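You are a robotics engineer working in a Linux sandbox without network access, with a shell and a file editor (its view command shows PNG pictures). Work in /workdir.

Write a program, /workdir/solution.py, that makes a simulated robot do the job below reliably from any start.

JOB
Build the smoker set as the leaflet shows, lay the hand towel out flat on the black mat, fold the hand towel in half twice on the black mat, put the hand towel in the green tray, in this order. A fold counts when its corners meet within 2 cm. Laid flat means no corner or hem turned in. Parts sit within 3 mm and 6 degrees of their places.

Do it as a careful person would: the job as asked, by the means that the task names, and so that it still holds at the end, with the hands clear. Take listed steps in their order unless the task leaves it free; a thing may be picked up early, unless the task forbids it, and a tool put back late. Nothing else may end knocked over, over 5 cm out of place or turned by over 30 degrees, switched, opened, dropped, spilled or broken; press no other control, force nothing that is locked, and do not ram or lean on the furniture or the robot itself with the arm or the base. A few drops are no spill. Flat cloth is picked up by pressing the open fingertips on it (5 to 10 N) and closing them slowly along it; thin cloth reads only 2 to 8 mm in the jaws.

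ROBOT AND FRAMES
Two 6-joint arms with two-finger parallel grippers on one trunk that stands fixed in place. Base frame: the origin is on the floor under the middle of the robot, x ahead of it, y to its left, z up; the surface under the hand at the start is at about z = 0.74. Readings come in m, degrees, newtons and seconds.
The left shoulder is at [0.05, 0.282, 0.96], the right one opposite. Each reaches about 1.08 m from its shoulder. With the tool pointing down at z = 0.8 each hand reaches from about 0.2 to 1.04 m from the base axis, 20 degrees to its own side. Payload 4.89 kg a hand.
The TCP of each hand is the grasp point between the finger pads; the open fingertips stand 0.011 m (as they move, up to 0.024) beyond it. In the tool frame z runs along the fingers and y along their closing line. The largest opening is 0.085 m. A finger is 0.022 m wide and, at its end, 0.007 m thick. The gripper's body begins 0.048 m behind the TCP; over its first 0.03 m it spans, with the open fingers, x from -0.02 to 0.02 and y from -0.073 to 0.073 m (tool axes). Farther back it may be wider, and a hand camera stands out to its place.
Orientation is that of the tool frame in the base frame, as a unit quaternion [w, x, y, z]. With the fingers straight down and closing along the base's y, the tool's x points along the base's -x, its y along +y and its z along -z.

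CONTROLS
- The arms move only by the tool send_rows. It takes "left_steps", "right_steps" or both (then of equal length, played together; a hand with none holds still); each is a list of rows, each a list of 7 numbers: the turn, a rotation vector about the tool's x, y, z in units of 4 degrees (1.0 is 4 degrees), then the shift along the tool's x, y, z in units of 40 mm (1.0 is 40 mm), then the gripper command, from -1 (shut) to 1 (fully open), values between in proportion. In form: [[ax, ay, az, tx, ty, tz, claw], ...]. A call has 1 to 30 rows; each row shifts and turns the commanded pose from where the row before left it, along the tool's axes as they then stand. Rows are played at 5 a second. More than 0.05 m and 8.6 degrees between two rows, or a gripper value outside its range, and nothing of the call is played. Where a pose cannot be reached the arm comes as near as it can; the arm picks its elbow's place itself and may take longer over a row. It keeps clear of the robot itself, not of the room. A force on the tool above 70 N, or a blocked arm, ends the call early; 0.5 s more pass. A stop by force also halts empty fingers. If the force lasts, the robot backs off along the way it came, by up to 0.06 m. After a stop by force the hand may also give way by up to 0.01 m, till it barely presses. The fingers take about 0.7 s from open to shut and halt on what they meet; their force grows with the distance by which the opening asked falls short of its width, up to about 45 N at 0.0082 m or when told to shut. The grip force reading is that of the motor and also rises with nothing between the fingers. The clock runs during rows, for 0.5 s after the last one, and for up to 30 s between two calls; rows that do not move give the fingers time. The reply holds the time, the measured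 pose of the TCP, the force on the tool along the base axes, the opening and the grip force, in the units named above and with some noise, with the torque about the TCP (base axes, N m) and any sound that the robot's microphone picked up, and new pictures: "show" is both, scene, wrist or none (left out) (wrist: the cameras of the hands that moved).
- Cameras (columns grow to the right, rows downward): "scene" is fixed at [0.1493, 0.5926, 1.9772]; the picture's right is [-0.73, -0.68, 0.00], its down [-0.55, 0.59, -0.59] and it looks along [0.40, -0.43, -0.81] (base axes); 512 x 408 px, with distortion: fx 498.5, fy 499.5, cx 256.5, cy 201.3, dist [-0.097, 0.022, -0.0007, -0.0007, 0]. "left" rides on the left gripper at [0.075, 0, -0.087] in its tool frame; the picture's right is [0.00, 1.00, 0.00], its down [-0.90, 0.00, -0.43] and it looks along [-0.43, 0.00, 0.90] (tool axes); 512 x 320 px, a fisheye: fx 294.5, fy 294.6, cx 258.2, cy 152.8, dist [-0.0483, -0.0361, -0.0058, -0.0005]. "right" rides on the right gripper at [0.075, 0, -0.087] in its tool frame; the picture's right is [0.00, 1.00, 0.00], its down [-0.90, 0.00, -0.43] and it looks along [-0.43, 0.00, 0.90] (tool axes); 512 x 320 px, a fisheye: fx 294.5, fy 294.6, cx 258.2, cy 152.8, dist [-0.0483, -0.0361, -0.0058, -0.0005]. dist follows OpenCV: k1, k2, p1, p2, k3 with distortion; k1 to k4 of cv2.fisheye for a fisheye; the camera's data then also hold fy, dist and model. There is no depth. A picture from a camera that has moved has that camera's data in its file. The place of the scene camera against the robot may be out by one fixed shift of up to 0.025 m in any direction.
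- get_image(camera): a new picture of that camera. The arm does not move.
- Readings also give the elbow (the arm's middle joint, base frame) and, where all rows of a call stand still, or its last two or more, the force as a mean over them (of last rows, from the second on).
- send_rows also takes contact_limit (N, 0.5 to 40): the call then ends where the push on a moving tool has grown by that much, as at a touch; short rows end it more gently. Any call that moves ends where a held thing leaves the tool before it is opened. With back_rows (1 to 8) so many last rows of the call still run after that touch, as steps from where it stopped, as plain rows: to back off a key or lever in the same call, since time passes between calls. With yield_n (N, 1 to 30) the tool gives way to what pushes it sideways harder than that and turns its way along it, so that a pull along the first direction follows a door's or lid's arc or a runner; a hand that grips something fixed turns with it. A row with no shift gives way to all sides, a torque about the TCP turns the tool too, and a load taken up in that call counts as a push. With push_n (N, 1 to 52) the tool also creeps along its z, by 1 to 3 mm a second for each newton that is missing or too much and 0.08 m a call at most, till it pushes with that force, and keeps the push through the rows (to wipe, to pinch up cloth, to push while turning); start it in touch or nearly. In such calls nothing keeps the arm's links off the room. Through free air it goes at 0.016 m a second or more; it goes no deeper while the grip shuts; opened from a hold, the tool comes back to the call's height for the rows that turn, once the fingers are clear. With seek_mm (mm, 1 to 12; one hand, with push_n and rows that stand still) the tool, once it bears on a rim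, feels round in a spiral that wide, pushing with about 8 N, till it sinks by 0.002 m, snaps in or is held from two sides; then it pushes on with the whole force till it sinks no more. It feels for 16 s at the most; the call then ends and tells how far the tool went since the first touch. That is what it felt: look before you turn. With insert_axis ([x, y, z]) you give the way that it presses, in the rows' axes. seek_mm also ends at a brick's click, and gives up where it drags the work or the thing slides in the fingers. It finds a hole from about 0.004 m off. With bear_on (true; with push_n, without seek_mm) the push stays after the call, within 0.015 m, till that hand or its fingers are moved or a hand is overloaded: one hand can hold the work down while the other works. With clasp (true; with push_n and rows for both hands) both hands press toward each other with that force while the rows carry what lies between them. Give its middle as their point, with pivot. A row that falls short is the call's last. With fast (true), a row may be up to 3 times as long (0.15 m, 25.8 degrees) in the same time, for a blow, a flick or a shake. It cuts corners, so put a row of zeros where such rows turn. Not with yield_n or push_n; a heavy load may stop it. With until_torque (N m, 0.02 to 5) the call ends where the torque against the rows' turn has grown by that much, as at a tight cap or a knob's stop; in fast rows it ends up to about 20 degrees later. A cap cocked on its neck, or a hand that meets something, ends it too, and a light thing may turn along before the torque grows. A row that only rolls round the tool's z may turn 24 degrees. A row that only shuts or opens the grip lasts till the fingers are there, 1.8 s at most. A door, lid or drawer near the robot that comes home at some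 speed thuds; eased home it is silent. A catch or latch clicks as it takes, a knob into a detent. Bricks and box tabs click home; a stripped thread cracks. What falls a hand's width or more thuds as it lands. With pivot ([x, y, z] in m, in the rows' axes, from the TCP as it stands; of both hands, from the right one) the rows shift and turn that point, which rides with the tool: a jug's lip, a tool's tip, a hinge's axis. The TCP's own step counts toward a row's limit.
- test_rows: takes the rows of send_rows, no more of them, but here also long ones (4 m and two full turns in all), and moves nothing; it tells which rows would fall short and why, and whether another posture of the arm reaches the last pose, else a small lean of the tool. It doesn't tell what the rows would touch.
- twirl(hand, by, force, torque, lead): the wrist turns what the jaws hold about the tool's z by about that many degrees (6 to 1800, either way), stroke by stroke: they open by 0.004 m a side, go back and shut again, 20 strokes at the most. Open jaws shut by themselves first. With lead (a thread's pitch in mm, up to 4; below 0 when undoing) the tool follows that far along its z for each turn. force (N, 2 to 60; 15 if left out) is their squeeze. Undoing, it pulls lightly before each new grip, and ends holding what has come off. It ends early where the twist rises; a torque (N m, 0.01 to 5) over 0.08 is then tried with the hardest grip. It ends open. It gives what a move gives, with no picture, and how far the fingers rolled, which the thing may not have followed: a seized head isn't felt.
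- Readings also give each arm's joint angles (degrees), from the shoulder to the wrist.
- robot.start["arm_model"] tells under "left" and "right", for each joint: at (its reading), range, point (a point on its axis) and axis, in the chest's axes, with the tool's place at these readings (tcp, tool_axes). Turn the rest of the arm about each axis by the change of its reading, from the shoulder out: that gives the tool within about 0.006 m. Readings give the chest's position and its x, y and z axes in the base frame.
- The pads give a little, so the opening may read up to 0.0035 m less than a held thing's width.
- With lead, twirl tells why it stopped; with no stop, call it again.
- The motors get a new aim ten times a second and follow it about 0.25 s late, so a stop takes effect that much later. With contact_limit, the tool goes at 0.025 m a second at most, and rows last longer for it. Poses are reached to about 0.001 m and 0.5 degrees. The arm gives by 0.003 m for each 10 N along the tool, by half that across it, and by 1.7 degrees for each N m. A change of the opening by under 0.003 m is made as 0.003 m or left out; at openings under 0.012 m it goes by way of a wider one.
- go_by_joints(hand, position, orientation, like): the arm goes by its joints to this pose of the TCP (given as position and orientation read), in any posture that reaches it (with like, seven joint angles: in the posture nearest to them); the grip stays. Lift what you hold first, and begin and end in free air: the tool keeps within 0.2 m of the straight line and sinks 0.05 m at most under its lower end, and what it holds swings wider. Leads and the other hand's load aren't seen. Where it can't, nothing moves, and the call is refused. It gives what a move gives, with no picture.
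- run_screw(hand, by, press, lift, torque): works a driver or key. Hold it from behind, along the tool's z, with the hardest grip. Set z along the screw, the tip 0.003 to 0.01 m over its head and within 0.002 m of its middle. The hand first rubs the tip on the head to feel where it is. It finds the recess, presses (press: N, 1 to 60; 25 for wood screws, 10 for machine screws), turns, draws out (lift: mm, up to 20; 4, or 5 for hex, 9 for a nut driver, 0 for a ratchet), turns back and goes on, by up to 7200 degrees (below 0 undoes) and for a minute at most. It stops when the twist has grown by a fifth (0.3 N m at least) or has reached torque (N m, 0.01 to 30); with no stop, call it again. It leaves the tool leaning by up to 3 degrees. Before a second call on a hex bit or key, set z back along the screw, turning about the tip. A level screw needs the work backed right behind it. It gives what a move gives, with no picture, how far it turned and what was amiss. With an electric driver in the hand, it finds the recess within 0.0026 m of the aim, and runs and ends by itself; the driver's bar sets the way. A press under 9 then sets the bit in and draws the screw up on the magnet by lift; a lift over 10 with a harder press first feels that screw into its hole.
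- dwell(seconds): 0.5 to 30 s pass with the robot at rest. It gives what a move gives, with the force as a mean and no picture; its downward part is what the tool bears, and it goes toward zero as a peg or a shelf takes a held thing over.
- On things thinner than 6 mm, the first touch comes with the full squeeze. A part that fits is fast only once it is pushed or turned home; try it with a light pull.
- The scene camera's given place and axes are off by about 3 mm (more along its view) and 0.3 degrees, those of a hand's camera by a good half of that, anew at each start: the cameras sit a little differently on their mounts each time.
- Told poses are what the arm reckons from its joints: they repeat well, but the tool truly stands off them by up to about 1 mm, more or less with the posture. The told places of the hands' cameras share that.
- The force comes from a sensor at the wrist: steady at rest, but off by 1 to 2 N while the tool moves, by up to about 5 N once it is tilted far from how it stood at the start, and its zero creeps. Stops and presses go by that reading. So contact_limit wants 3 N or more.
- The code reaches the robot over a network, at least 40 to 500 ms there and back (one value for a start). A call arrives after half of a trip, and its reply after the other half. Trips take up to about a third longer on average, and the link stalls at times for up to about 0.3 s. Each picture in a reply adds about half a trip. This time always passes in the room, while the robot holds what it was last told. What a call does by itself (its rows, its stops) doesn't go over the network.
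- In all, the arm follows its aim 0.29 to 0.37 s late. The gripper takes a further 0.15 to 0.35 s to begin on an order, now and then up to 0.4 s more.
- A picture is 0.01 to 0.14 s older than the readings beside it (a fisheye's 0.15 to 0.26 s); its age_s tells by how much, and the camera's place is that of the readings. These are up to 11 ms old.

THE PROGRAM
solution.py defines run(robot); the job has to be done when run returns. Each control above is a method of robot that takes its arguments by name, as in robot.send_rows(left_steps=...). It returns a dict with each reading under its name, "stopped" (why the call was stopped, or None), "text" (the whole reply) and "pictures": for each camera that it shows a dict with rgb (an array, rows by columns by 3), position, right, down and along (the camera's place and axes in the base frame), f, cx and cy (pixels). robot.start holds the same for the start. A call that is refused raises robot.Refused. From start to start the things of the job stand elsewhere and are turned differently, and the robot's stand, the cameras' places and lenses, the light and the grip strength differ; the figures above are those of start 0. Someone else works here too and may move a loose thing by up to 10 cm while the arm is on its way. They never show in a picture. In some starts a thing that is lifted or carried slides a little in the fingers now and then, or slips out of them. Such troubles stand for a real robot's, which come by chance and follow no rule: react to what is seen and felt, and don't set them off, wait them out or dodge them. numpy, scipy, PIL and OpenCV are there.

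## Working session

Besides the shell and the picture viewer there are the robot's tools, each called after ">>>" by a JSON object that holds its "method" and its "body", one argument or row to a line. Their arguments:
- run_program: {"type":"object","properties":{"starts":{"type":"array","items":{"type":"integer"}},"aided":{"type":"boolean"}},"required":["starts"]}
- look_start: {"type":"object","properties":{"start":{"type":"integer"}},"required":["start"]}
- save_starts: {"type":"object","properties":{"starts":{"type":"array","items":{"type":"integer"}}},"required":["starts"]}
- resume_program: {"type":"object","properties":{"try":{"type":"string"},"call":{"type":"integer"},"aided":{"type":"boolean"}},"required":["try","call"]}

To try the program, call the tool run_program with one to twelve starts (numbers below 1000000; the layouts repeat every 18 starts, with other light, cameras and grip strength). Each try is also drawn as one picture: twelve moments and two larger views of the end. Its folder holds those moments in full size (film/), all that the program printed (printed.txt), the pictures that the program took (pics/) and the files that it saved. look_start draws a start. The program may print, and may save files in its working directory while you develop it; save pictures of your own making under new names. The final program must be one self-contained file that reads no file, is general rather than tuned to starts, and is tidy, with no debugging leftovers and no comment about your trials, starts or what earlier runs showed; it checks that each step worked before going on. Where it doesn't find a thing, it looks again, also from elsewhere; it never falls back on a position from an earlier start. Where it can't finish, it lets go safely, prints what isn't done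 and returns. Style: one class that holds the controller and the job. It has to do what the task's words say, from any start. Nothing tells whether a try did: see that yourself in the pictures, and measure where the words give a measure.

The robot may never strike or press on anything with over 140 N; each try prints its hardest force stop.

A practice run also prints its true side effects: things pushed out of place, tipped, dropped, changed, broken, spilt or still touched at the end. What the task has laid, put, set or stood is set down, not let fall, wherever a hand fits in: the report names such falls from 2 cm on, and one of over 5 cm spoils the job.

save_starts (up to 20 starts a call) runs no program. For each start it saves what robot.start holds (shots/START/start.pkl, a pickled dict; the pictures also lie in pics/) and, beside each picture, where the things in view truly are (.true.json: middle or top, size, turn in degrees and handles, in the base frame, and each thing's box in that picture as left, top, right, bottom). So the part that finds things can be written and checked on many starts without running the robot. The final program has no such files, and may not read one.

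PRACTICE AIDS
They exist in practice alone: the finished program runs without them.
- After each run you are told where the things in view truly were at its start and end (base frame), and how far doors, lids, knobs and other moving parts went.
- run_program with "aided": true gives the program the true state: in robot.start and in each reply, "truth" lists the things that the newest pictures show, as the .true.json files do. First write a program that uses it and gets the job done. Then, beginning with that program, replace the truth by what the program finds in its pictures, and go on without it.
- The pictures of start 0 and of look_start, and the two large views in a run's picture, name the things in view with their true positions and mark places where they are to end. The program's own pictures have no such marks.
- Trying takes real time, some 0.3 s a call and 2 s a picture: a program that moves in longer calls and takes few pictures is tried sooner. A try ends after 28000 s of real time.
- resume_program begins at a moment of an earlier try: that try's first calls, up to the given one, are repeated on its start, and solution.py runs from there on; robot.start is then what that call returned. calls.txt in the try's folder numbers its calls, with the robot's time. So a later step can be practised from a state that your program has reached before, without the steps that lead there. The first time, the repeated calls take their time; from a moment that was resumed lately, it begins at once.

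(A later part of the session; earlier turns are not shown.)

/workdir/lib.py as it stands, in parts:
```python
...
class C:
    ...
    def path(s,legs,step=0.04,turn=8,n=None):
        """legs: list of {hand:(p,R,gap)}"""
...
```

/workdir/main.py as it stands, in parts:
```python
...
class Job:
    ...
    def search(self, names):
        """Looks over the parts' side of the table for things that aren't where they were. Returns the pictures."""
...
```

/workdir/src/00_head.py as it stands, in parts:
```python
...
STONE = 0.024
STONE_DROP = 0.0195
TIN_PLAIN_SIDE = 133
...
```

```bash
cd /workdir && for s in 135 144 145 146 147 148 149 150 151 152 153 154; do echo == $s; grep -E "^(SITS|DEPTH) stone|^MEASURE stone" runs/018_start$s/log.txt | tail -3 | cut -c1-200; done
```

```text
== 135
MEASURE stone pic [29] True [0.6112, -0.1908, 0.74, 36.0] moved [0.5, -0.3, 0.0] 0.46 TRUE ([0.612, -0.19], 0.74, -55.0, 0)
MEASURE stone pic [31, 32] True [0.8148, -0.2906, 0.764, -88.5625] moved [0.4, -0.6, 0.0] 0.69 TRUE ([0.816, -0.291], 0.764, 1.0, 0)
SITS stone [0.45, -0.6, 0.0] 1.31
== 144
MEASURE stone pic [29] True [0.6054, -0.4618, 0.74, 79.25] moved [0.6, 0.3, 0.0] 0.48 TRUE ([0.605, -0.462], 0.74, -10.0, 0)
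MEASURE stone pic [31, 32] True [0.841, -0.3198, 0.764, -98.8625] moved [-2.9, -0.1, 0.0] 0.68 TRUE ([0.841, -0.32], 0.764, -8.0, 0)
SITS stone [-2.92, -0.15, 0.0] 0.94
== 145
MEASURE stone pic [36] True [0.4561, -0.2477, 0.74, 76.4375] moved [1.0, -0.1, 0.0] 0.62 TRUE ([0.455, -0.248], 0.74, -104.0, 0)
MEASURE stone pic [38, 39] True [0.7147, -0.2892, 0.764, -91.275] moved [-0.5, 0.1, 0.0] 0.71 TRUE ([0.715, -0.29], 0.764, 179.0, 0)
SITS stone [-0.52, 0.08, 0.0] -1.31
== 146
MEASURE stone pic [29] True [0.5928, -0.2896, 0.74, 11.6875] moved [0.5, -0.3, 0.0] 0.45 TRUE ([0.593, -0.289], 0.74, 101.0, 0)
MEASURE stone pic [31, 32] True [0.8624, -0.3267, 0.764, -88.1125] moved [-0.1, -0.2, 0.0] 0.65 TRUE ([0.863, -0.326], 0.764, 92.0, 0)
SITS stone [-0.08, -0.22, 0.0] 0.19
== 147
MEASURE stone pic [29] True [0.4316, -0.1866, 0.74, 3.0] moved [1.0, 0.3, 0.0] 0.53 TRUE ([0.431, -0.188], 0.74, -177.0, 0)
MEASURE stone pic [31, 32] True [0.7158, -0.2377, 0.764, -91.8875] moved [0.3, 1.2, 0.0] 0.69 TRUE ([0.716, -0.239], 0.764, 88.0, 0)
SITS stone [0.3, 1.2, 0.0] -1.88
== 148
MEASURE stone pic [37] True [0.6906, -0.1101, 0.74, 9.8125] moved [-0.1, 0.1, 0.0] 0.54 TRUE ([0.691, -0.111], 0.74, 100.0, 0)
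MEASURE stone pic [39, 40] True [0.787, -0.1567, 0.764, -89.5] moved [0.5, -0.2, 0.0] 0.66 TRUE ([0.787, -0.157], 0.764, 90.0, 0)
SITS stone [0.45, -0.23, 0.0] 0.19
== 149
MEASURE stone pic [47] True [0.6671, -0.1552, 0.74, 57.375] moved [0.0, 0.1, 0.0] 0.49 TRUE ([0.668, -0.154], 0.74, 57.0, 0)
MEASURE stone pic [49, 50] True [0.8781, -0.2733, 0.764, -3.5125] moved [0.2, -0.7, 0.0] 0.66 TRUE ([0.879, -0.273], 0.764, 176.0, 0)
SITS stone [0.23, -0.67, 0.0] 0.56
== 150
MEASURE stone pic [29] True [0.5785, -0.4394, 0.74, 26.4375] moved [1.0, 0.7, 0.0] 0.49 TRUE ([0.577, -0.439], 0.74, 26.0, 0)
MEASURE stone pic [31, 32] True [0.7114, -0.2987, 0.764, -88.0125] moved [-0.6, -1.8, 0.0] 0.65 TRUE ([0.711, -0.297], 0.764, 2.0, 0)
SITS stone [-0.6, -1.8, 0.0] 0.19
== 151
MEASURE stone pic [36] True [0.582, 0.0063, 0.742, -0.5625] moved [0.7, 0.3, 0.0] 0.72 TRUE ([0.581, 0.006], 0.742, 90.0, 0)
MEASURE stone pic [38, 39] True [0.7218, -0.284, 0.764, -90.175] moved [0.5, 0.1, 0.0] 0.66 TRUE ([0.721, -0.284], 0.764, 89.0, 0)
SITS stone [0.52, 0.07, 0.0] 0.19
== 152
MEASURE stone pic [32] True [0.638, -0.4025, 0.74, 1.125] moved [0.3, 0.0, 0.0] 0.54 TRUE ([0.637, -0.403], 0.74, 1.0, 0)
MEASURE stone pic [34, 35] True [0.7091, -0.2089, 0.764, -83.525] moved [-0.7, 0.4, 0.0] 0.68 TRUE ([0.709, -0.21], 0.764, 6.0, 0)
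SITS stone [-0.67, 0.37, 0.0] 0.19
== 153
MEASURE stone pic [30] True [0.6119, -0.1901, 0.74, 35.625] moved [1.3, 0.2, 0.0] 0.48 TRUE ([0.612, -0.19], 0.74, -55.0, 0)
MEASURE stone pic [32, 33] True [0.8145, -0.2899, 0.764, -89.85] moved [0.2, 0.0, 0.0] 0.70 TRUE ([0.815, -0.29], 0.764, 0.0, 0)
SITS stone [0.15, 0.0, 0.0] 0.0
== 154
MEASURE stone pic [29] True [0.4767, -0.3178, 0.74, -0.1875] moved [0.3, 0.2, 0.0] 0.51 TRUE ([0.476, -0.317], 0.74, 0.0, 0)
MEASURE stone pic [31, 32] True [0.7666, -0.3759, 0.764, -16.8125] moved [1.5, -3.8, 0.0] 0.54 TRUE ([0.767, -0.374], 0.764, 74.0, 0)
SITS stone [1.5, -3.75, 0.0] -8.06
```

```bash
cd /workdir && for s in 154 144 150 153; do echo == $s; n=$(grep -n "^SITS stone" runs/018_start$s/log.txt | head -1 | cut -d: -f1); sed -n "$((n-22)),${n}p" runs/018_start$s/log.txt | cut -c1-190; done
```

```text
== 154
 #60 pic right
MEASURE stone pic [27, 28] True [0.4764, -0.3179, 0.74, -0.5625] moved [-1.0, 1.6, 0.0] 0.56 TRUE ([0.476, -0.317], 0.74, 0.0, 0)
PLAN stone [(-91, 0.0), (-9, 0.0)]
 #61 t 158.6 6  r [0.4768, -0.3179, 0.796] F[0.1, -0.3, 0.7] g0.042   rt2
 #62 pic right
MEASURE stone pic [29] True [0.4767, -0.3178, 0.74, -0.1875] moved [0.3, 0.2, 0.0] 0.51 TRUE ([0.476, -0.317], 0.74, 0.0, 0)
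 #63 t 160.6 3 {'contact_limit': 5} r [0.4763, -0.3186, 0.7829] F[0.1, -0.1, 0.2] g0.042   rt1
 #64 t 164.0 8  r [0.4762, -0.3173, 0.7825] F[0.0, 0.0, -0.2] g0.0241   rt4
 #65 t 170.9 29  r [0.7643, -0.3722, 0.8862] F[-0.5, 0.3, -0.9] g0.0241   rt10
 #66 pic right
MEASURE board pic [30] True [0.7657, -0.3729, 0.74, 171.025] moved [0.6, -0.8, 0.0] 0.52 TRUE ([0.765, -0.371], 0.74, -8.0, 0)
 #67 t 175.7 17 {'contact_limit': 4} r [0.7653, -0.3717, 0.8258] F[-0.1, -0.5, 0.0] g0.0241   rt7
 #68 t 178.7 7  r [0.7652, -0.3717, 0.8259] F[-0.2, -0.3, 0.7] g0.0276   rt5
 #69 t 181.2 6  r [0.7652, -0.3717, 0.8255] F[-0.1, -0.4, 0.4] g0.0241   rt4
 #70 t 184.5 7  r [0.7653, -0.3718, 0.8288] F[-0.5, -0.2, -0.6] g0.028   rt7
 #71 t 187.1 6  r [0.7653, -0.3718, 0.8288] F[-0.4, -0.3, -0.6] g0.0178   rt3
 #72 t 189.2 6  r [0.7649, -0.3716, 0.8703] F[0.4, -0.1, -0.7] g0.0178   rt3
 #73 t 194.7 23  r [0.7384, -0.3821, 0.9083] F[0.7, -0.1, -0.5] g0.0847   rt7
 #74 pic right
 #75 t 201.6 27  r [0.7886, -0.3635, 0.9088] F[-0.2, -0.3, -0.1] g0.0847   rt8
 #76 pic right
MEASURE stone pic [31, 32] True [0.7666, -0.3759, 0.764, -16.8125] moved [1.5, -3.8, 0.0] 0.54 TRUE ([0.767, -0.374], 0.764, 74.0, 0)
SITS stone [1.5, -3.75, 0.0] -8.06
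== 144
 #60 pic right
 #61 t 162.9 27  r [0.6296, -0.4549, 0.8397] F[0.1, -0.1, 0.7] g0.0847   rt5
 #62 pic right
MEASURE stone pic [27, 28] True [0.6048, -0.4621, 0.74, 79.625] moved [0.6, 1.6, 0.0] 0.49 TRUE ([0.605, -0.462], 0.74, -10.0, 0)
PLAN stone [(-10, 0.0), (-10, 0.0)]
 #63 t 166.3 8  r [0.6052, -0.4624, 0.7964] F[0.0, 0.1, 0.6] g0.0425   rt3
 #64 pic right
MEASURE stone pic [29] True [0.6054, -0.4618, 0.74, 79.25] moved [0.6, 0.3, 0.0] 0.48 TRUE ([0.605, -0.462], 0.74, -10.0, 0)
 #65 t 168.4 3 {'contact_limit': 5} r [0.6045, -0.4619, 0.7825] F[-0.3, 0.5, 0.5] g0.0425   rt2
 #66 t 171.0 8  r [0.6048, -0.462, 0.7828] F[0.2, 0.4, 0.4] g0.024   rt3
 #67 t 177.8 28  r [0.8437, -0.3189, 0.8868] F[-0.4, -0.3, -0.6] g0.024   rt10
 #68 pic right
MEASURE board pic [30] True [0.8444, -0.3197, 0.74, 80.425] moved [0.5, 0.0, 0.0] 0.59 TRUE ([0.844, -0.32], 0.74, -100.0, 0)
 #69 t 182.8 17 {'contact_limit': 4} r [0.8432, -0.32, 0.8268] F[0.1, -0.1, 0.2] g0.024   rt7
 #70 t 185.8 7  r [0.8433, -0.32, 0.827] F[0.0, 0.0, 0.6] g0.0281   rt5
 #71 t 188.5 6  r [0.8433, -0.32, 0.827] F[0.0, -0.2, 0.9] g0.0192   rt3
 #72 t 190.7 6  r [0.8434, -0.3201, 0.8719] F[0.0, -0.2, -0.2] g0.0192   rt3
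 #73 t 195.0 16  r [0.8393, -0.3451, 0.908] F[0.2, 0.3, -0.2] g0.0852   rt5
 #74 pic right
 #75 t 202.0 27  r [0.8488, -0.2926, 0.908] F[0.0, 0.0, 0.0] g0.0852   rt8
 #76 pic right
MEASURE stone pic [31, 32] True [0.841, -0.3198, 0.764, -98.8625] moved [-2.9, -0.1, 0.0] 0.68 TRUE ([0.841, -0.32], 0.764, -8.0, 0)
SITS stone [-2.92, -0.15, 0.0] 0.94
== 150
 #57 pic right
 #58 t 143.2 27  r [0.6014, -0.4299, 0.8393] F[-0.1, 0.2, 0.6] g0.0844   rt4
 #59 pic right
MEASURE stone pic [27, 28] True [0.5774, -0.4402, 0.74, 25.6875] moved [0.5, 1.0, 0.0] 0.57 TRUE ([0.577, -0.439], 0.74, 26.0, 0)
PLAN stone [(26, 0.0), (2, 0.0)]
 #60 t 146.2 6  r [0.5778, -0.4401, 0.7968] F[-0.4, 0.3, 0.2] g0.042   rt2
 #61 pic right
MEASURE stone pic [29] True [0.5785, -0.4394, 0.74, 26.4375] moved [1.0, 0.7, 0.0] 0.49 TRUE ([0.577, -0.439], 0.74, 26.0, 0)
 #62 t 148.4 3 {'contact_limit': 5} r [0.5776, -0.4398, 0.7821] F[-0.3, 0.3, 0.3] g0.042   rt1
 #63 t 151.1 8  r [0.577, -0.4408, 0.7829] F[-0.6, 0.6, -0.2] g0.024   rt3
 #64 t 156.8 23  r [0.7114, -0.2963, 0.8863] F[-0.6, -0.3, 0.0] g0.024   rt8
 #65 pic right
MEASURE board pic [30] True [0.7118, -0.2975, 0.74, 92.325] moved [-0.1, -0.6, 0.0] 0.55 TRUE ([0.712, -0.296], 0.74, -88.0, 0)
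 #66 t 161.8 17 {'contact_limit': 4} r [0.7113, -0.2975, 0.827] F[-0.3, 0.3, 0.1] g0.024   rt7
 #67 t 164.4 7  r [0.7113, -0.2975, 0.8268] F[-0.3, 0.4, 0.7] g0.0288   rt4
 #68 t 167.0 6  r [0.7113, -0.2975, 0.8268] F[-0.4, 0.4, 1.1] g0.0187   rt3
 #69 t 169.2 6  r [0.711, -0.2975, 0.872] F[-0.6, -0.1, -0.2] g0.0187   rt2
 #70 t 173.3 16  r [0.7108, -0.2712, 0.9079] F[-0.1, 0.0, 0.2] g0.0852   rt4
 #71 pic right
 #72 t 180.2 27  r [0.7136, -0.3244, 0.908] F[-0.6, 0.5, 0.3] g0.0852   rt7
 #73 pic right
MEASURE stone pic [31, 32] True [0.7114, -0.2987, 0.764, -88.0125] moved [-0.6, -1.8, 0.0] 0.65 TRUE ([0.711, -0.297], 0.764, 2.0, 0)
SITS stone [-0.6, -1.8, 0.0] 0.19
== 153
 #62 pic right
 #63 t 151.4 27  r [0.6248, -0.2109, 0.8403] F[0.1, 0.3, -0.5] g0.0853   rt5
 #64 pic right
MEASURE stone pic [28, 29] True [0.6106, -0.1903, 0.74, 35.25] moved [1.3, -1.3, 0.0] 0.59 TRUE ([0.612, -0.19], 0.74, -55.0, 0)
PLAN stone [(-55, 0.0), (0, 0.0)]
 #65 t 154.8 6  r [0.6107, -0.1909, 0.796] F[0.6, -0.2, -0.5] g0.0425   rt3
 #66 pic right
MEASURE stone pic [30] True [0.6119, -0.1901, 0.74, 35.625] moved [1.3, 0.2, 0.0] 0.48 TRUE ([0.612, -0.19], 0.74, -55.0, 0)
 #67 t 156.9 3 {'contact_limit': 5} r [0.6106, -0.1893, 0.7825] F[0.2, -0.3, -0.1] g0.0425   rt1
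 #68 t 159.4 8  r [0.6105, -0.1903, 0.7827] F[0.7, -0.1, -0.6] g0.024   rt3
 #69 t 165.5 25  r [0.8145, -0.2892, 0.8876] F[0.0, 0.2, -1.2] g0.024   rt9
 #70 pic right
MEASURE board pic [31] True [0.814, -0.29, 0.74, 90.225] moved [-0.3, -0.2, 0.0] 0.59 TRUE ([0.815, -0.29], 0.74, -90.0, 0)
 #71 t 170.4 17 {'contact_limit': 4} r [0.8142, -0.2901, 0.8267] F[0.1, -0.3, -0.5] g0.024   rt6
 #72 t 173.1 7  r [0.8142, -0.2901, 0.8266] F[0.3, -0.1, -0.3] g0.0275   rt5
 #73 t 175.6 6  r [0.8142, -0.2901, 0.8266] F[0.6, -0.3, 0.0] g0.0185   rt3
 #74 t 177.8 6  r [0.8141, -0.2898, 0.8712] F[0.2, -0.1, -0.7] g0.0185   rt2
 #75 t 181.9 16  r [0.8147, -0.2646, 0.909] F[0.0, -0.7, -0.3] g0.0853   rt4
 #76 pic right
 #77 t 188.8 27  r [0.8146, -0.3184, 0.9087] F[0.4, 0.6, 0.0] g0.0853   rt7
 #78 pic right
MEASURE stone pic [32, 33] True [0.8145, -0.2899, 0.764, -89.85] moved [0.2, 0.0, 0.0] 0.70 TRUE ([0.815, -0.29], 0.764, 0.0, 0)
SITS stone [0.15, 0.0, 0.0] 0.0
```

```bash
cd /workdir && grep -h "^SITS stone" runs/0{12,13,14,15,16,18}_start*/log.txt | awk '{gsub(/[\[\],]/,""); d=sqrt($3*$3+$4*$4); a=$6<0?-$6:$6; printf "%.1f/%.0f ", d, a} END{print ""}'; grep -c "" /dev/null; ls runs | cut -d_ -f1 | uniq -c
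```

```text
5.2/7 1.4/0 0.9/0 1.3/0 0.2/1 0.7/2 0.1/0 0.4/0 1.1/0 1.2/1 0.5/0 6.0/13 1.7/0 0.1/2 0.8/2 2.7/4 0.2/0 0.7/1 0.7/0 1.3/2 1.9/2 1.1/0 0.5/0 1.1/2 1.2/0 2.3/1 0.9/2 0.6/1 0.1/1 0.7/1 2.1/3 1.3/0 1.5/0 0.8/2 0.2/2 1.6/0 0.9/0 1.4/0 0.8/1 0.2/0 2.6/1 1.5/0 3.3/5 0.5/1 1.4/2 1.3/1 0.6/2 1.0/0 1.3/0 0.8/1 2.9/1 0.5/1 0.2/0 1.2/2 0.5/0 0.7/1 1.9/0 0.5/0 0.8/0 0.1/0 4.0/8 
0
      1 002
      2 003
      1 004
      8 005
      1 006
     12 007
     12 009
     12 010
     12 011
     12 012
     12 013
     12 014
     12 015
     12 016
     12 017
     12 018
```

```bash
cd /workdir && cat > /tmp/st.py <<'E'
import re,glob,numpy as np
for f in sorted(glob.glob('runs/01[2-8]_start*/log.txt')):
    L=open(f).read().split('\n')
    for i,l in enumerate(L):
        if l.startswith('SITS stone'):
            v=[float(x) for x in re.findall(r'-?\d+\.?\d*(?:e-?\d+)?',l)]
            j=i
            while 'contact_limit' not in L[j]: j-=1
            seq=[]
            for k in range(j,i):
                m=re.search(r'r \[([-\d., e]+)\] F\[([-\d., e]+)\] g([\d.]+)',L[k])
                if m and float(m.group(3))<0.04:
                    p=[float(x) for x in m.group(1).split(',')]; F=[float(x) for x in m.group(2).split(',')]
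                    seq.append('%.1f/%.1f'%((p[2]-0.8)*1000,float(m.group(3))*1000)+('(F%.0f)'%np.linalg.norm(F) if np.linalg.norm(F)>1.8 else ''))
            plan=[x for x in L[:i] if x.startswith('PLAN stone')]
            print(f[5:-8],'%.1f %.0f'%(np.hypot(v[0],v[1]),v[3]),'(%.1f %.1f)'%(v[0],v[1]),plan[-1][11:] if plan else '',' '.join(seq[:-1]), 'STOP' if 'stopped' in L[j] else '')
E
python3 /tmp/st.py
```

```text
012_start36 5.2 -7 (-2.5 4.6) [(-8, 0.0), (-10, 0.0)] 26.5/24.1 26.8/27.7 26.7/24.1 28.9/28.3(F3) 28.7/18.5 
012_start37 1.4 0 (1.4 -0.5) [(76, 0.0), (0, 0.0)] 26.8/24.0 26.9/28.2 26.8/24.0 29.2/27.5 29.2/18.9 
012_start38 0.9 0 (-0.4 0.8) [(11, 0.0), (2, 0.0)] 26.4/24.1 26.5/28.4 26.5/18.4 
012_start39 1.3 0 (0.1 -1.3) [(92, 0.0), (0, 0.0)] 27.1/23.9 27.2/28.5 27.2/19.8 
012_start40 0.2 -1 (-0.1 -0.2) [(12, 0.0), (0, 0.0)] 28.7/23.9 28.8/27.6 28.8/17.6 
012_start42 0.7 -2 (-0.7 -0.1) [(27, 0.0), (2, 0.0)] 26.4/24.0 26.4/28.0 26.1/24.0 28.6/27.5(F2) 28.6/18.7 
012_start44 0.1 -0 (0.0 -0.1) [(0, 0.0), (6, 0.0)] 28.1/23.9 28.3/28.8 28.3/18.9 
012_start45 0.4 0 (0.2 -0.3) [(-24, 0.0), (0, 0.0)] 27.4/24.0 27.5/28.8 27.5/18.7 
012_start47 1.1 -0 (-0.6 -0.9) [(-21, 0.0), (0, 0.0)] 26.7/24.1 26.9/28.3 26.9/18.5 
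012_start49 1.2 1 (1.1 -0.5) [(-2, 0.0), (0, 0.0)] 25.9/24.1 26.0/28.7 26.0/18.8 
012_start50 0.5 -0 (-0.5 -0.1) [(18, 0.0), (0, 0.0)] 26.9/24.4 27.0/28.4 26.9/24.0 28.8/28.0 28.8/18.8 
012_start52 6.0 -13 (6.0 0.8) [(54, 0.0), (57, 0.0)] 26.6/24.0 26.7/26.0 26.7/26.0 26.9/24.0 29.1/27.6 28.9/18.8 
013_start54 1.7 0 (-1.6 -0.5) [(-10, 0.0), (-10, 0.0)] 26.2/24.1 26.3/28.1 26.3/19.2 
013_start56 0.1 -2 (0.0 -0.1) [(11, 0.0), (1, 0.0)] 27.4/24.1 27.4/28.3 27.4/18.5 
013_start58 0.8 2 (0.6 -0.6) [(11, 0.0), (0, 0.0)] 28.6/24.0 28.9/28.1 28.5/24.0 30.8/27.5 30.8/17.5 
013_start59 2.7 -4 (-2.5 -1.1) [(-33, 0.0), (-4, 0.0)] 26.9/24.0 27.1/27.6 27.1/18.8 
013_start61 0.2 0 (-0.2 -0.1) [(6, 0.0), (0, 0.0)] 26.9/24.0 26.8/27.5 26.8/17.6 
013_start62 0.7 -1 (-0.5 0.5) [(1, 0.0), (6, 0.0)] 28.5/24.0 28.8/27.6 28.8/17.6 
013_start64 0.7 0 (-0.7 0.0) [(-90, 0.0), (-9, 0.0)] 27.1/23.9 27.1/28.1 26.9/23.9 28.8/28.9 28.8/18.6 
013_start66 1.3 2 (-0.4 -1.2) [(-32, 0.0), (21, 0.0)] 27.2/23.9 27.5/27.7 27.5/17.5 
013_start68 1.9 -2 (1.1 -1.6) [(17, 0.0), (0, 0.0)] 27.3/24.4 27.3/27.7 27.3/18.8 
013_start69 1.1 0 (-1.1 0.1) [(102, 0.0), (-2, 0.0)] 27.4/23.9 27.4/27.6 27.5/19.2 
013_start70 0.5 -0 (0.5 0.1) [(54, 0.0), (57, 0.0)] 27.1/23.9 27.5/27.9 27.6/18.0 
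013_start71 1.1 2 (0.5 1.1) [(7, 0.0), (0, 0.0)] 26.9/24.1 27.2/28.9 27.2/18.9 
014_start75 1.2 0 (0.3 1.2) [(92, 0.0), (0, 0.0)] 26.9/24.0 27.0/27.5 26.6/24.0 29.2/28.9 29.2/18.9 
014_start77 2.3 1 (-1.2 2.0) [(-33, 0.0), (86, 0.0)] 27.4/24.1 27.5/28.7 27.5/18.8 
014_start79 0.9 2 (0.4 0.8) [(6, 0.0), (0, 0.0)] 27.2/24.0 27.2/28.5 27.3/18.3 
014_start80 0.6 1 (-0.2 0.5) [(1, 0.0), (6, 0.0)] 26.4/24.0 26.3/28.8 26.3/18.7 
015_start108 0.1 -1 (0.0 -0.1) [(-10, 0.0), (-10, 0.0)] 27.1/24.0 27.2/27.6 27.2/18.8 
015_start109 0.7 1 (0.5 0.5) [(76, 0.0), (0, 0.0)] 26.3/23.9 26.3/28.8 26.3/18.8 
015_start110 2.1 3 (0.5 2.0) [(11, 0.0), (1, 0.0)] 26.9/24.0 27.2/28.5 27.2/18.2 
015_start112 1.3 -0 (0.8 1.0) [(11, 0.0), (0, 0.0)] 26.6/24.1 26.6/27.9 26.3/24.1 29.1/27.9 29.1/17.9 
015_start113 1.5 -0 (0.7 -1.4) [(-33, 0.0), (86, 0.0)] 26.8/24.0 26.9/28.4 26.8/18.4 
015_start115 0.8 -2 (-0.8 -0.1) [(4, 0.0), (0, 0.0)] 26.3/24.0 26.2/28.5 26.2/18.5 
015_start116 0.2 2 (0.2 -0.1) [(2, 0.0), (6, 0.0)] 26.7/24.0 26.5/28.5 26.5/18.9 
015_start118 1.6 0 (-1.4 -0.8) [(-90, 0.0), (-9, 0.0)] 26.5/23.9 26.9/28.8 26.9/18.9 
015_start120 0.9 -0 (-0.5 -0.8) [(-32, 0.0), (21, 0.0)] 27.0/23.9 27.1/28.4 27.1/18.4 
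015_start121 1.4 0 (-1.1 0.9) [(-3, 0.0), (0, 0.0)] 27.4/23.9 27.1/27.0 26.6/23.9 29.7/27.7 29.7/18.6 
015_start122 0.8 1 (0.7 0.5) [(17, 0.0), (0, 0.0)] 27.5/24.0 27.6/28.0 27.2/24.0 29.2/28.4 29.2/18.4 
015_start124 0.2 -0 (0.1 0.1) [(55, 0.0), (57, 0.0)] 26.6/24.0 26.7/28.0 26.7/19.2 
016_start10 2.6 1 (1.1 -2.4) [(-58, 0.0), (-9, 0.0)] 25.9/24.0 25.9/28.8 25.9/18.9 
016_start11 1.5 0 (-0.8 1.2) [(78, 0.0), (0, 0.0)] 26.9/24.0 27.2/28.8 27.2/18.7 
016_start14 3.3 -5 (-2.3 2.4) [(-5, 0.0), (0, 0.0)] 26.6/24.1 26.8/28.4 26.9/18.3 
016_start15 0.5 -1 (0.5 0.0) [(52, 0.0), (-2, 0.0)] 27.0/24.1 27.0/28.8 27.0/18.7 
016_start16 1.4 -2 (1.0 1.1) [(55, 0.0), (57, 0.0)] 26.6/24.0 26.8/27.6 26.4/24.0 29.0/28.8 29.1/18.7 
016_start17 1.3 1 (1.3 -0.1) [(5, 0.0), (0, 0.0)] 27.8/24.0 27.9/28.5 28.0/18.2 
016_start2 0.6 -2 (-0.4 0.5) [(-81, 0.0), (1, 0.0)] 28.1/24.0 28.3/28.8 28.3/18.9 
016_start5 1.0 0 (-0.8 -0.7) [(-18, 0.0), (-4, 0.0)] 27.1/23.9 26.9/28.9 26.9/18.6 
016_start6 1.3 0 (-0.1 -1.3) [(27, 0.0), (2, 0.0)] 26.0/24.0 26.0/28.8 26.0/18.7 
018_start135 0.8 1 (0.5 -0.6) [(-55, 0.0), (0, 0.0)] 26.4/24.0 26.6/28.8 26.6/18.7 
018_start144 2.9 1 (-2.9 -0.1) [(-10, 0.0), (-10, 0.0)] 26.8/24.0 27.0/28.1 27.0/19.2 
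018_start145 0.5 -1 (-0.5 0.1) [(76, 0.0), (0, 0.0)] 27.9/24.0 27.9/28.4 27.9/18.4 
018_start146 0.2 0 (-0.1 -0.2) [(12, 0.0), (2, 0.0)] 26.0/24.1 26.3/28.0 26.3/24.1 28.3/28.0 28.3/19.2 
018_start147 1.2 -2 (0.3 1.2) [(92, 0.0), (0, 0.0)] 27.7/24.0 27.6/28.8 27.6/18.8 
018_start148 0.5 0 (0.5 -0.2) [(11, 0.0), (0, 0.0)] 26.6/24.1 26.5/28.7 26.5/18.8 
018_start149 0.7 1 (0.2 -0.7) [(-33, 0.0), (86, 0.0)] 26.5/24.0 26.7/28.8 26.7/18.4 
018_start150 1.9 0 (-0.6 -1.8) [(26, 0.0), (2, 0.0)] 27.0/24.0 26.8/28.8 26.8/18.7 
018_start151 0.5 0 (0.5 0.1) [(0, 0.0), (0, 0.0)] 27.2/24.0 27.2/28.5 27.2/18.4 
018_start152 0.8 0 (-0.7 0.4) [(2, 0.0), (6, 0.0)] 26.5/24.0 26.9/28.3 26.9/18.5 
018_start153 0.1 0 (0.1 0.0) [(-55, 0.0), (0, 0.0)] 26.7/24.0 26.6/27.5 26.6/18.5 
018_start154 4.0 -8 (1.5 -3.8) [(-91, 0.0), (-9, 0.0)] 25.8/24.1 25.9/27.6 25.5/24.1 28.8/28.0 28.8/17.8 
```

```bash
cd /workdir && for f in runs/01[568]_start*/log.txt; do echo -n "${f:5:12} "; grep -E "^TIN" $f | sed -E 's/TIN [0-9]+ ([-0-9.]+) TRUE \(\[[^]]*\], [0-9.]+, ([-0-9.]+).*/\1 vs \2/' | tr '\n' ';'; grep -E "^PLAN tin" $f | tail -1 | cut -c9- | tr '\n' ' '; grep -E "^MEASURE tin" $f | tail -1 | sed -E 's/.*True \[[^,]*, [^,]*, [^,]*, ([-0-9.]+)\].*TRUE \(\[[^]]*\], [0-9.]+, ([-0-9.]+).*/ seat \1 true \2/'; done
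```

```text
015_start108 TIN 55 78.0 TRUE None; [(-142, 0.0), (40, 0.0)] MEASURE tin pic [63, 64] True [0.8304, -0.4, 0.748, -99.7875] moved [0.7, -0.2, 0.0] 0.65 TRUE None
015_start109 TIN 66 146.0 TRUE None; [(50, 0.0), (50, 0.0)] MEASURE tin pic [73, 74] True [0.7142, -0.3711, 0.748, -90.1125] moved [-0.2, 0.8, 0.0] 0.63 TRUE None
015_start110 015_start112 TIN 63 -150.0 TRUE None; [(-10, 0.0), (50, 0.0)] MEASURE tin pic [66, 67] True [0.7867, -0.2402, 0.748, -89.95] moved [-0.1, -0.2, 0.0] 0.61 TRUE None
015_start113 TIN 55 99.0 TRUE None; [(-41, 0.0), (-144, 0.0)] MEASURE tin pic [60, 61] True [0.9599, -0.277, 0.748, -4.45] moved [0.2, 1.2, 0.0] 0.57 TRUE None
015_start115 TIN 55 0.0 TRUE None; [(140, 0.0), (50, 0.0)] MEASURE tin pic [58, 59] True [0.7099, -0.3658, 0.748, -90.2375] moved [-0.8, 0.5, 0.0] 0.62 TRUE None
015_start116 TIN 60 -35.0 TRUE None; [(105, 0.0), (56, 0.0)] MEASURE tin pic [66, 67] True [0.7178, -0.2915, 0.748, -83.9125] moved [-0.1, 1.1, 0.0] 0.63 TRUE None
015_start118 TIN 55 -23.0 TRUE None; [(-163, 0.0), (-149, 0.0)] MEASURE tin pic [58, 59] True [0.8439, -0.3815, 0.748, -8.625] moved [0.4, 0.9, 0.0] 0.60 TRUE None
015_start120 TIN 55 85.0 TRUE None; [(-115, 0.0), (1, 0.0)] MEASURE tin pic [59, 60] True [0.8078, -0.3811, 0.748, -159.0625] moved [-0.5, 0.1, 0.0] 0.58 TRUE None
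015_start121 TIN 63 -142.0 TRUE None; [(-2, 0.0), (50, 0.0)] MEASURE tin pic [66, 67] True [0.8158, -0.3725, 0.748, -90.025] moved [-0.2, -1.2, 0.0] 0.66 TRUE None
015_start122 TIN 55 -102.0 TRUE None; [(38, 0.0), (50, 0.0)] MEASURE tin pic [58, 59] True [0.8801, -0.462, 0.748, -90.2875] moved [-0.3, 0.6, 0.0] 0.62 TRUE None
015_start124 TIN 55 -173.0 TRUE None; [(-33, 0.0), (17, 0.0)] MEASURE tin pic [58, 59] True [0.7261, -0.0645, 0.748, -122.775] moved [-0.7, -0.6, 0.0] 0.61 TRUE None
016_start10/ -24.0 vs -22.0;-22.0 vs 161.0; [(118, 0.0), (131, 0.0)]  seat -8.5375 true 175.0
016_start11/ -52.0 vs -56.0;-58.0 vs -60.0; [(102, 0.0), (69, 0.0)]  seat -90.65 true -93.0
016_start14/ -103.0 vs -102.0;-100.0 vs -99.0; [(40, 0.0), (49, 0.0)]  seat -90.6625 true -89.0
016_start15/ 50.0 vs 51.0;166.0 vs 166.0; [(-54, 0.0), (48, 0.0)]  seat -92.025 true -92.0
016_start16/ -173.0 vs -174.0;-176.0 vs -176.0; [(-36, 0.0), (17, 0.0)]  seat -122.7875 true -123.0
016_start17/ 016_start2/l -53.0 vs -51.0; [(102, -0.1), (102, -0.1)]  seat -88.35 true -86.0
016_start3/l 016_start5/l 96.0 vs 97.0;74.0 vs 73.0; [(-146, 0.0), (136, 0.0)]  seat -4.2375 true -6.0
016_start6/l -37.0 vs -38.0;-82.0 vs -81.0; [(58, 0.0), (52, 0.0)]  seat -87.9625 true -87.0
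016_start8/l 016_start9/l 018_start135 124.0 vs 125.0; [(-96, 0.0), (50, 0.0)]  seat -89.875 true -88.0
018_start144 80.0 vs 80.0; [(-140, 0.0), (40, 0.0)]  seat -99.8 true -106.0
018_start145 145.0 vs 145.0; [(-75, 0.0), (50, 0.0)]  seat -89.9625 true -90.0
018_start146 -51.0 vs -51.0; [(89, 0.0), (52, 0.0)]  seat -88.25 true -89.0
018_start147 80.0 vs 77.0; [(-140, 0.0), (50, 0.0)]  seat -90.0125 true -94.0
018_start148 -152.0 vs -150.0; [(-12, 0.0), (50, 0.0)]  seat -89.6875 true -87.0
018_start149 98.0 vs 97.0; [(-42, 0.0), (-144, 0.0)]  seat -4.075 true -5.0
018_start150 -37.0 vs -38.0; [(103, 0.0), (52, 0.0)]  seat -88.2 true -89.0
018_start151 -28.0 vs -33.0; [(72, -0.5), (20, -0.5)]  seat -90.3625 true -85.0
018_start152 -38.0 vs -37.0; [(102, 0.0), (56, 0.0)]  seat -83.5625 true -83.0
018_start153 123.0 vs 125.0; [(-97, 0.0), (50, 0.0)]  seat -89.85 true -88.0
018_start154 -22.0 vs -22.0; [(-162, 0.0), (-149, 0.0)]  seat -8.6 true -9.0
```

```bash
cd /workdir && cat dev.py && cat solution.py | head -20 && sed -n 1,60p runs/018_start151/log.txt | grep -E "board|PUSH" | cut -c1-170 | head; grep -E "^MEASURE board" runs/018_start151/log.txt | cut -c1-150 | awk 'NR%2==0'
```

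```text
"""logging wrapper used during development only"""
import copy, time, pickle, traceback, numpy as np
from main import *
def log(*a):
    open('log.txt','a').write(' '.join(str(x) for x in a)+'\n')
def r3(v,k=3): return np.round(np.asarray(v,float),k).tolist()
class Spy:
    def __init__(s,robot):
        s.r=robot; s.start=robot.start; s.Refused=robot.Refused; s.truth={}; s.n=0; s.t=0; s.note(robot.start)
    def note(s,r):
        for t in r.get('truth') or []: s.truth[t['name']]=t
    def __getattr__(s,name):
        def call(**k):
            t0=time.time(); r=getattr(s.r,name)(**k); s.n+=1; s.note(r)
            if name=='get_image':
                p=r['pictures'][k['camera']]; log(' #%d'%s.n,'pic',k['camera']); return r
            if 'time' in r:
                s.t=r['time']
                hs=[h for h in HANDS if h+'_steps' in k] or HANDS
                extra={a:b for a,b in r.items() if not a.startswith(('left_','right_','chest','left joints','right joints')) and a not in('text','pictures','truth','time','stopped')}
                log(' #%d'%s.n,'t',r['time'],name if name!='send_rows' else len(k[hs[0]+'_steps']),{a:b for a,b in k.items() if 'steps' not in a} or '',*[f"{h[0]} {r[h+'_position']} F{r[h+'_wrist_force']} g{r[h+'_finger_gap']}" for h in hs],(r['stopped'] or '')[:90],str(extra or '')[:260] if not r['stopped'] else r.get('heard',''),'rt%.0f'%(time.time()-t0))
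            return r
        return call
class Dev(Job):
    def __init__(s,robot):
        super().__init__(Spy(robot)); s.npic=0; s.aided='truth' in robot.start; s.stage=None; s.v={}; s.rng=np.random.default_rng(int(np.asarray(robot.start['pictures']['scene']['rgb']).sum()))
    def develop(s,camera,raw):
        p=super().develop(camera,raw); s.npic+=1; p['id']=s.npic
        keep={k:raw[k] for k in raw}; st={k:v for k,v in s.state.items() if k not in('pictures','text','arm_model','truth')}
        pickle.dump(dict(camera=camera,raw=keep,state=st,truth=dict(s.robot.truth),mount=s.mount.get(camera),places=copy.deepcopy(s.places),call=s.robot.n),open('p%03d.pkl'%s.npic,'wb'))
        return p
    def keep(s,tag,**k):
        env={a:copy.deepcopy(getattr(s,a)) for a in('mat','mat_yaw','table','table_near','table_left','places','stands','wood_tint')}
        pickle.dump(dict(tag=tag,env=env,truth=dict(s.robot.truth),call=s.robot.n,t=s.robot.t,stage=s.stage,v=dict(s.v),**k),open('events.pkl','ab'))
    def towel_truth(s):
        t=s.robot.truth.get('hand towel'); return t and (t['own_corners'],t['lies_open'],t['top_z'])
    def find_towel(s,pictures,height=0.006):
        t=super().find_towel(pictures,height); s.keep('towel',pics=[p['id'] for p in pictures],towel=t,height=height)
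        if t is None: log('TOWEL none'); return t
        sh=s.towel_rectangle(t)
        log('TOWEL pics',[p['id'] for p in pictures],'area %.2f'%(t['area']/TOWEL**2),t['whole'],{k:r3(v,4) for k,v in sh.items()},'TRUE',s.towel_truth()); return t
    def corner_points(s,picture,corner,own,height):
        r=super().corner_points(picture,corner,own,height)
        s.keep('corner',pic=picture['id'],corner=corner,own=own,height=height,found=r); return r
    def spread_towel(s,centre):
        shape=super().spread_towel(centre); log('FLAT'); s.stage='flat'
        if s.aided:
            c=(np.array(s.robot.truth['hand towel']['own_corners'])[:,:2]-shape['centre'])@axes(shape['yaw']).T
            s.order=[int(np.argmax(c@d)) for d in((-1,1),(1,1),(1,-1),(-1,-1))]; s.keep('order',order=s.order)
        return shape
    def pinch(s,poses,*a,**k):
        r=super().pinch(poses,*a,**k); log('PINCH',list(poses),'->',r,[s.opening(h) for h in poses])
        s.peek('pinched',list(poses),poses=poses); return r
    def peek(s,tag,hands,**k):
        if s.aided and s.stage in ('tray','move','fold1','fold2'):
            p=s.snap(hands[0]); s.keep(tag,pic=p['id'],tips={h:s.fingertips(h) for h in hands},gaps={h:s.opening(h) for h in hands},**k)
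    def let_go(s,hands,*a,**k):
        s.peek('release',list(hands)); return super().let_go(hands,*a,**k)
    def fold_over(s,shape,direction,hands,thickness,landing):
        s.stage='fold1' if len(hands)==2 else 'fold2'; s.v=dict(landing=landing@axes(shape['yaw']).T); log('STEP',s.stage,r3(s.v['landing'],4)); return super().fold_over(shape,direction,hands,thickness,landing)
    def put_in_tray(s,shape): s.stage='tray'; log('STEP tray'); return super().put_in_tray(shape)
    def hang_and_lay(s,*a): s.stage='lay'; log('STEP lay'); return super().hang_and_lay(*a)
    def survey(s): super().survey(); s.keep('survey')
    def build_smoker(s):
        try: super().build_smoker(); log('BUILT',s.robot.t)
        except Exception: log(traceback.format_exc()); raise
    def refine_fallen(s,name,pictures,middle,frame):
        r=super().refine_fallen(name,pictures,middle,frame); s.keep('fallen',name=name,pics=[p['id'] for p in pictures],fit=(r[0],middle[:2]))
        log('FALLEN',name,[p['id'] for p in pictures],'%.2f'%r[0],r3(r[1],4),r3(np.degrees(np.arccos(r[2][2])),0),r3(bearing(r[2]),0),s.true(name)); return r
    def put_towel_away(s):
        try: super().put_towel_away()
        except Exception: log(traceback.format_exc()); raise
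    def find_fallen(s,name,pictures):
        s.keep('fsearch',name=name,pics=[p['id'] for p in pictures]); return super().find_fallen(name,pictures)
    def drag_towel(s,*a): log('STEP drag'); s.stage='drag'; return super().drag_towel(*a)
    def trail_towel(s,*a): log('STEP trail'); s.stage='trail'; return super().trail_towel(*a)
    def move(s,*legs,**k):
        way=s.waypoints(legs,k.get('step',0.04)); n=s.robot.n; r=super().move(*legs,**k)
        if n==s.robot.n: log('REFUSED',[f.name for f in traceback.extract_stack()][-4:-1],r3(s.room_along(way)),r3(s.arms_apart({})))
        if r and 'push_n' not in k:
            for h,w in way.items():
                e=np.linalg.norm(w[-1][0]-s.pose(h)[0])
                if e>0.006: log('SHORT',h,r3(w[-1][0]),r3(e))
        return r
    def note(s,*a):
        log(*[x if isinstance(x,str) else r3(x,2) for x in a])
    def true(s,name):
        t=s.robot.truth.get(FULL[name]); return t and (t['centre'][:2],t['foot_top_z'][0],t['yaw'],t['tilt'])
    def measure(s,name,pictures,*a):
        before=s.places[name].copy(); r=super().measure(name,pictures,*a)
        v=s.outline_score(pictures,s.visible_edges(name,pictures),s.places[name][None])[0]
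        log('MEASURE',name,'pic',[p['id'] for p in pictures],r,r3(s.places[name],4),'moved',r3((s.places[name]-before)[:3]*1000,1),'%.2f'%v,'TRUE',s.true(name)); return r
    def read_tin(s):
        super().read_tin(); log('TIN',s.npic,s.places['tin'][3],'TRUE',s.true('tin'))
    def calibrate(s):
        r=super().calibrate(); log('CAL',r,r3(s.mount['right']*1000,2),r3(s.places['board'],4)); return r
    def find_things(s,pictures,names):
        super().find_things(pictures,names); log('FOUND',[p['id'] for p in pictures],{n:r3(s.places[n]) if n in s.places else None for n in names})
    def plan_grip(s,name,goal):
        r=super().plan_grip(name,goal); log('PLAN',name,[(round(s.yaw_of(f)),r3(f[2,0],2)) for f in r or []]); return r
FULL={'coaster':'copper coaster','glass':'small whisky glass','stone':'grey chilling stone','top':'oak smoker top','basket':'steel chip basket','lid':'walnut smoker lid','tin':'red oak chip tin','dish':'blue almond dish','board':'slate serving board'}
import sys; sys.path.insert(0,'/workdir')
from dev import *
class Parts(Dev):
    def put_towel_away(s): pass
def run(robot): Parts(robot).run()
FOUND [2, 5, 7, 9, 11] {'board': [0.71, -0.286, 0.74, 90.0]}
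MEASURE board pic [12] True [0.7114, -0.284, 0.74, 89.7] moved [1.8, 1.8, 0.0] 0.55 TRUE ([0.712, -0.285], 0.74, -90.0, 0)
MEASURE board pic [13] True [0.7106, -0.2861, 0.74, 89.925] moved [-0.7, -2.1, 0.0] 0.58 TRUE ([0.712, -0.285], 0.74, -90.0, 0)
MEASURE board pic [14] True [0.7126, -0.2868, 0.74, 89.925] moved [1.9, -0.7, 0.0] 0.58 TRUE ([0.712, -0.285], 0.74, -90.0, 0)
MEASURE board pic [18] True [0.7126, -0.2849, 0.74, 89.9] moved [0.5, 0.4, 0.0] 0.51 TRUE ([0.712, -0.285], 0.74, -90.0, 0)
MEASURE board pic [19, 20] True [0.7124, -0.2851, 0.74, 90.0125] moved [0.3, 0.2, 0.0] 0.51 TRUE ([0.712, -0.285], 0.74, -90.0, 0)
MEASURE board pic [13] True [0.7106, -0.2861, 0.74, 89.925] moved [-0.7, -2.1, 0.0] 0.58 TRUE ([0.712, -0.285], 0.74, -90.0, 0)
MEASURE board pic [18] True [0.7126, -0.2849, 0.74, 89.9] moved [0.5, 0.4, 0.0] 0.51 TRUE ([0.712, -0.285], 0.74, -90.0, 0)
MEASURE board pic [24] True [0.7123, -0.2854, 0.74, 89.7875] moved [-0.1, -0.3, 0.0] 0.54 TRUE ([0.712, -0.285], 0.74, -90.0, 0)
MEASURE board pic [31] True [0.7217, -0.2839, 0.74, 89.6375] moved [3.6, -0.4, 0.0] 0.52 TRUE ([0.721, -0.284], 0.74, -90.0, 0)
MEASURE board pic [33] True [0.7211, -0.2843, 0.74, 89.6375] moved [-0.3, -0.3, 0.0] 0.52 TRUE ([0.721, -0.284], 0.74, -90.0, 0)
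MEASURE board pic [43] True [0.7216, -0.2841, 0.74, 89.7875] moved [0.3, 0.0, 0.0] 0.56 TRUE ([0.721, -0.284], 0.74, -90.0, 0)
MEASURE board pic [55] True [0.7216, -0.2842, 0.74, 89.9375] moved [0.3, -0.1, 0.0] 0.55 TRUE ([0.721, -0.284], 0.74, -90.0, 0)
MEASURE board pic [73, 74] True [0.7221, -0.2837, 0.74, 90.125] moved [0.8, 0.4, 0.0] 0.27 TRUE ([0.721, -0.284], 0.74, -90.0, 0)
MEASURE board pic [79, 80] True [0.7219, -0.2842, 0.74, 89.675] moved [-0.2, -0.5, 0.0] 0.30 TRUE ([0.721, -0.284], 0.74, -90.0, 0)
```

```bash
cd /workdir && a=$(grep -n "MEASURE board pic \[24\]" runs/018_start151/log.txt | cut -d: -f1); sed -n "$((a-3)),$((a+42))p" runs/018_start151/log.txt | cut -c1-175; echo; a=$(grep -n "^TIN" runs/018_start144/log.txt | cut -d: -f1); sed -n "$a,$((a+24))p" runs/018_start144/log.txt | cut -c1-175
```

```text
 #47 t 114.4 8  r [0.5802, -0.3666, 0.8139] F[-0.1, 0.1, 0.1] g0.0608   rt4
 #48 t 119.2 19  r [0.7121, -0.2852, 0.8667] F[-0.1, -0.2, -1.5] g0.0608   rt7
 #49 pic right
MEASURE board pic [24] True [0.7123, -0.2854, 0.74, 89.7875] moved [-0.1, -0.3, 0.0] 0.54 TRUE ([0.712, -0.285], 0.74, -90.0, 0)
 #50 t 121.9 6 {'contact_limit': 4} r [0.713, -0.2848, 0.8413] F[-0.2, 0.3, -1.0] g0.0608   rt3
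 #51 t 124.9 11 {'contact_limit': 4} r [0.7135, -0.285, 0.8263] F[0.1, 0.9, 0.2] g0.0608 stopped in row 11 (right hand): the force on the tool changed by as much as was asked;
DEPTH glass [0.0, 0.0] 0.4 12.0 [0.1, 0.9, 0.2] [-0.14, -0.04, 0.01]
 #52 t 127.6 7  r [0.7134, -0.285, 0.8263] F[-0.3, 0.7, 0.2] g0.0749   rt3
 #53 t 129.6 5  r [0.7135, -0.2851, 0.8631] F[0.1, 0.2, -0.2] g0.0749   rt3
 #54 t 133.7 16  r [0.712, -0.2591, 0.9083] F[-0.2, 0.3, -0.1] g0.0832   rt4
 #55 pic right
 #56 t 140.6 27  r [0.7129, -0.3111, 0.9082] F[0.2, 0.5, -0.3] g0.0832   rt6
 #57 pic right
MEASURE glass pic [25, 26] True [0.7134, -0.2853, 0.752, -89.9875] moved [1.0, -0.2, 0.0] 0.60 TRUE ([0.713, -0.285], 0.752, 166.0, 0)
SITS glass [0.97, -0.23, 0.0] 0.0
PLAN stone [(5, 0.0), (0, 0.0)]
 #58 t 145.2 15  r [0.4035, -0.3708, 0.8406] F[0.1, 0.3, 0.2] g0.0832   rt4
 #59 pic right
 #60 t 152.1 27  r [0.4564, -0.3654, 0.8401] F[0.1, 0.3, 0.1] g0.0832   rt5
 #61 pic right
MEASURE stone pic [27, 28] True [0.4338, -0.3678, 0.74, 5.3125] moved [3.5, 0.7, 0.0] 0.58 TRUE ([0.434, -0.368], 0.74, 95.0, 0)
PLAN stone [(5, 0.0), (0, 0.0)]
 #62 t 155.0 6  r [0.4339, -0.3676, 0.7962] F[-0.1, 0.3, 0.3] g0.0419   rt2
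 #63 pic right
MEASURE stone pic [29] True [0.4352, -0.3676, 0.74, 4.5625] moved [1.4, 0.2, 0.0] 0.53 TRUE ([0.434, -0.368], 0.74, 95.0, 0)
 #64 t 157.1 3 {'contact_limit': 5} r [0.4341, -0.3682, 0.7824] F[-0.3, 0.2, -0.2] g0.0419   rt1
 #65 t 159.6 8  r [0.4338, -0.3678, 0.7827] F[0.2, -0.3, 0.2] g0.024   rt3
 #66 t 166.7 30  r [0.6984, -0.288, 0.8855] F[-0.3, 0.0, -0.3] g0.024   rt8
 #67 t 168.2 3  r [0.7121, -0.2837, 0.8855] F[-0.4, 0.0, -0.5] g0.024   rt2
 #68 pic right
MEASURE board pic [30] True [0.7181, -0.2834, 0.74, 91.9625] moved [5.7, 1.6, 0.0] 0.36 TRUE ([0.721, -0.284], 0.74, -90.0, 0)
 #69 t 175.9 30  r [0.5822, 0.0054, 0.7934] F[-0.2, 0.3, -0.3] g0.024   rt9
 #70 t 177.1 1  r [0.5823, 0.0053, 0.7934] F[-0.2, 0.1, -0.5] g0.024   rt2
 #71 t 178.4 2 {'contact_limit': 4} r [0.5815, 0.0059, 0.7888] F[0.2, 0.2, 0.2] g0.024   rt1
 #72 t 180.2 5 {'contact_limit': 4} r [0.5817, 0.0062, 0.7851] F[-0.1, 0.1, 1.5] g0.024 stopped in row 5 (right hand): the force on the tool changed by as much as was asked; t
DEPTH stone [0.0, 0.0] 0.4 0.0 [-0.1, 0.1, 1.5] [-0.01, -0.05, 0.01]
 #73 t 183.0 7  r [0.5817, 0.0062, 0.7851] F[-0.1, 0.2, 0.2] g0.0368   rt3
 #74 t 184.5 3  r [0.5815, 0.006, 0.8022] F[0.1, 0.3, -0.4] g0.0368   rt1
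 #75 t 188.3 14  r [0.7268, -0.2998, 0.8608] F[0.1, 0.5, 0.3] g0.0851   rt3
 #76 pic right
MEASURE board pic [31] True [0.7217, -0.2839, 0.74, 89.6375] moved [3.6, -0.4, 0.0] 0.52 TRUE ([0.721, -0.284], 0.74, -90.0, 0)
 #77 t 192.8 14  r [0.7386, -0.2779, 0.8595] F[0.0, 0.1, 0.1] g0.0851   rt4
 #78 pic right
MEASURE board pic [32] True [0.7214, -0.284, 0.74, 89.7125] moved [-0.3, -0.1, 0.0] 0.57 TRUE ([0.721, -0.284], 0.74, -90.0, 0)
 #79 t 197.5 15  r [0.7182, -0.266, 0.8596] F[0.0, 0.3, -0.1] g0.0851   rt4
 #80 pic right

TIN 55 80.0 TRUE ([0.673, -0.575], 0.74, 80.0, 0)
PLAN tin [(-140, 0.0), (40, 0.0)]
 #145 t 400.9 30  r [0.6768, -0.58, 0.8276] F[0.3, -0.2, 0.5] g0.0631   rt8
 #146 t 403.3 7  r [0.6738, -0.5738, 0.817] F[0.1, -0.4, 0.9] g0.06   rt2
 #147 pic right
MEASURE tin pic [56] True [0.674, -0.5746, 0.74, 80.0] moved [0.3, -0.6, 0.0] 0.60 TRUE ([0.673, -0.575], 0.74, 80.0, 0)
 #148 t 406.0 6 {'contact_limit': 5} r [0.6737, -0.5736, 0.7905] F[0.0, 0.5, 0.8] g0.06   rt3
 #149 t 408.6 8  r [0.6738, -0.5737, 0.7907] F[0.1, 0.1, 2.9] g0.0425   rt3
 #150 t 415.7 30  r [0.8297, -0.4007, 0.8293] F[0.0, -0.2, 0.1] g0.042   rt11
 #151 pic right
MEASURE board pic [57] True [0.845, -0.3192, 0.74, 80.125] moved [1.0, 0.5, 0.0] 0.39 TRUE ([0.844, -0.32], 0.74, -100.0, 0)
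 #152 t 418.3 5 {'contact_limit': 4} r [0.8305, -0.3997, 0.8092] F[0.3, 0.1, 0.3] g0.042   rt3
 #153 t 420.3 8 {'contact_limit': 4} r [0.8305, -0.4001, 0.8047] F[0.5, 0.1, 1.4] g0.042 stopped in row 6 (right hand): the force on the tool changed by as much as was asked; 
DEPTH tin [0.0, 0.0] 6.0 7.0 [0.5, 0.1, 1.4] [0.0, 0.01, -0.02]
 #154 pic right
SLIDE tin 5.5 0.45 0.33
 #155 t 423.7 7  r [0.8305, -0.4001, 0.8047] F[0.0, -0.3, 0.7] g0.0557   rt4
 #156 t 425.5 4  r [0.8303, -0.4002, 0.8351] F[-0.2, -0.4, 0.1] g0.0557   rt2
 #157 t 431.2 23  r [0.8255, -0.4254, 0.8708] F[0.2, 0.0, 0.4] g0.0847   rt4
 #158 pic right
 #159 t 438.6 29  r [0.8349, -0.3733, 0.8711] F[0.1, -0.4, 0.6] g0.0847   rt5
 #160 pic right
MEASURE board pic [59, 60] True [0.8454, -0.3195, 0.74, 80.3125] moved [1.5, 0.1, 0.0] 0.28 TRUE ([0.844, -0.32], 0.74, -100.0, 0)
MEASURE tin pic [59, 60] True [0.8309, -0.3993, 0.748, -99.8] moved [0.8, 0.3, 0.0] 0.52 TRUE ([0.831, -0.4], 0.748, -106.0, 0)
SITS tin [-0.91, 0.18, 0.0] -0.11
```

```bash
cd /workdir && sed -i 's/^STONE_DROP = 0.0195/STONE_DROP = 0.022/' src/00_head.py && ./build.sh && cat > solution.py <<'E'
import sys; sys.path.insert(0,'/workdir')
from dev import *
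class Parts(Dev):
    def put_towel_away(s): pass
    def place_part(s,name):
        if name in('coaster','glass','stone'): super().place_part(name)
def run(robot): Parts(robot).run()
E
```

```text
(no output)
```

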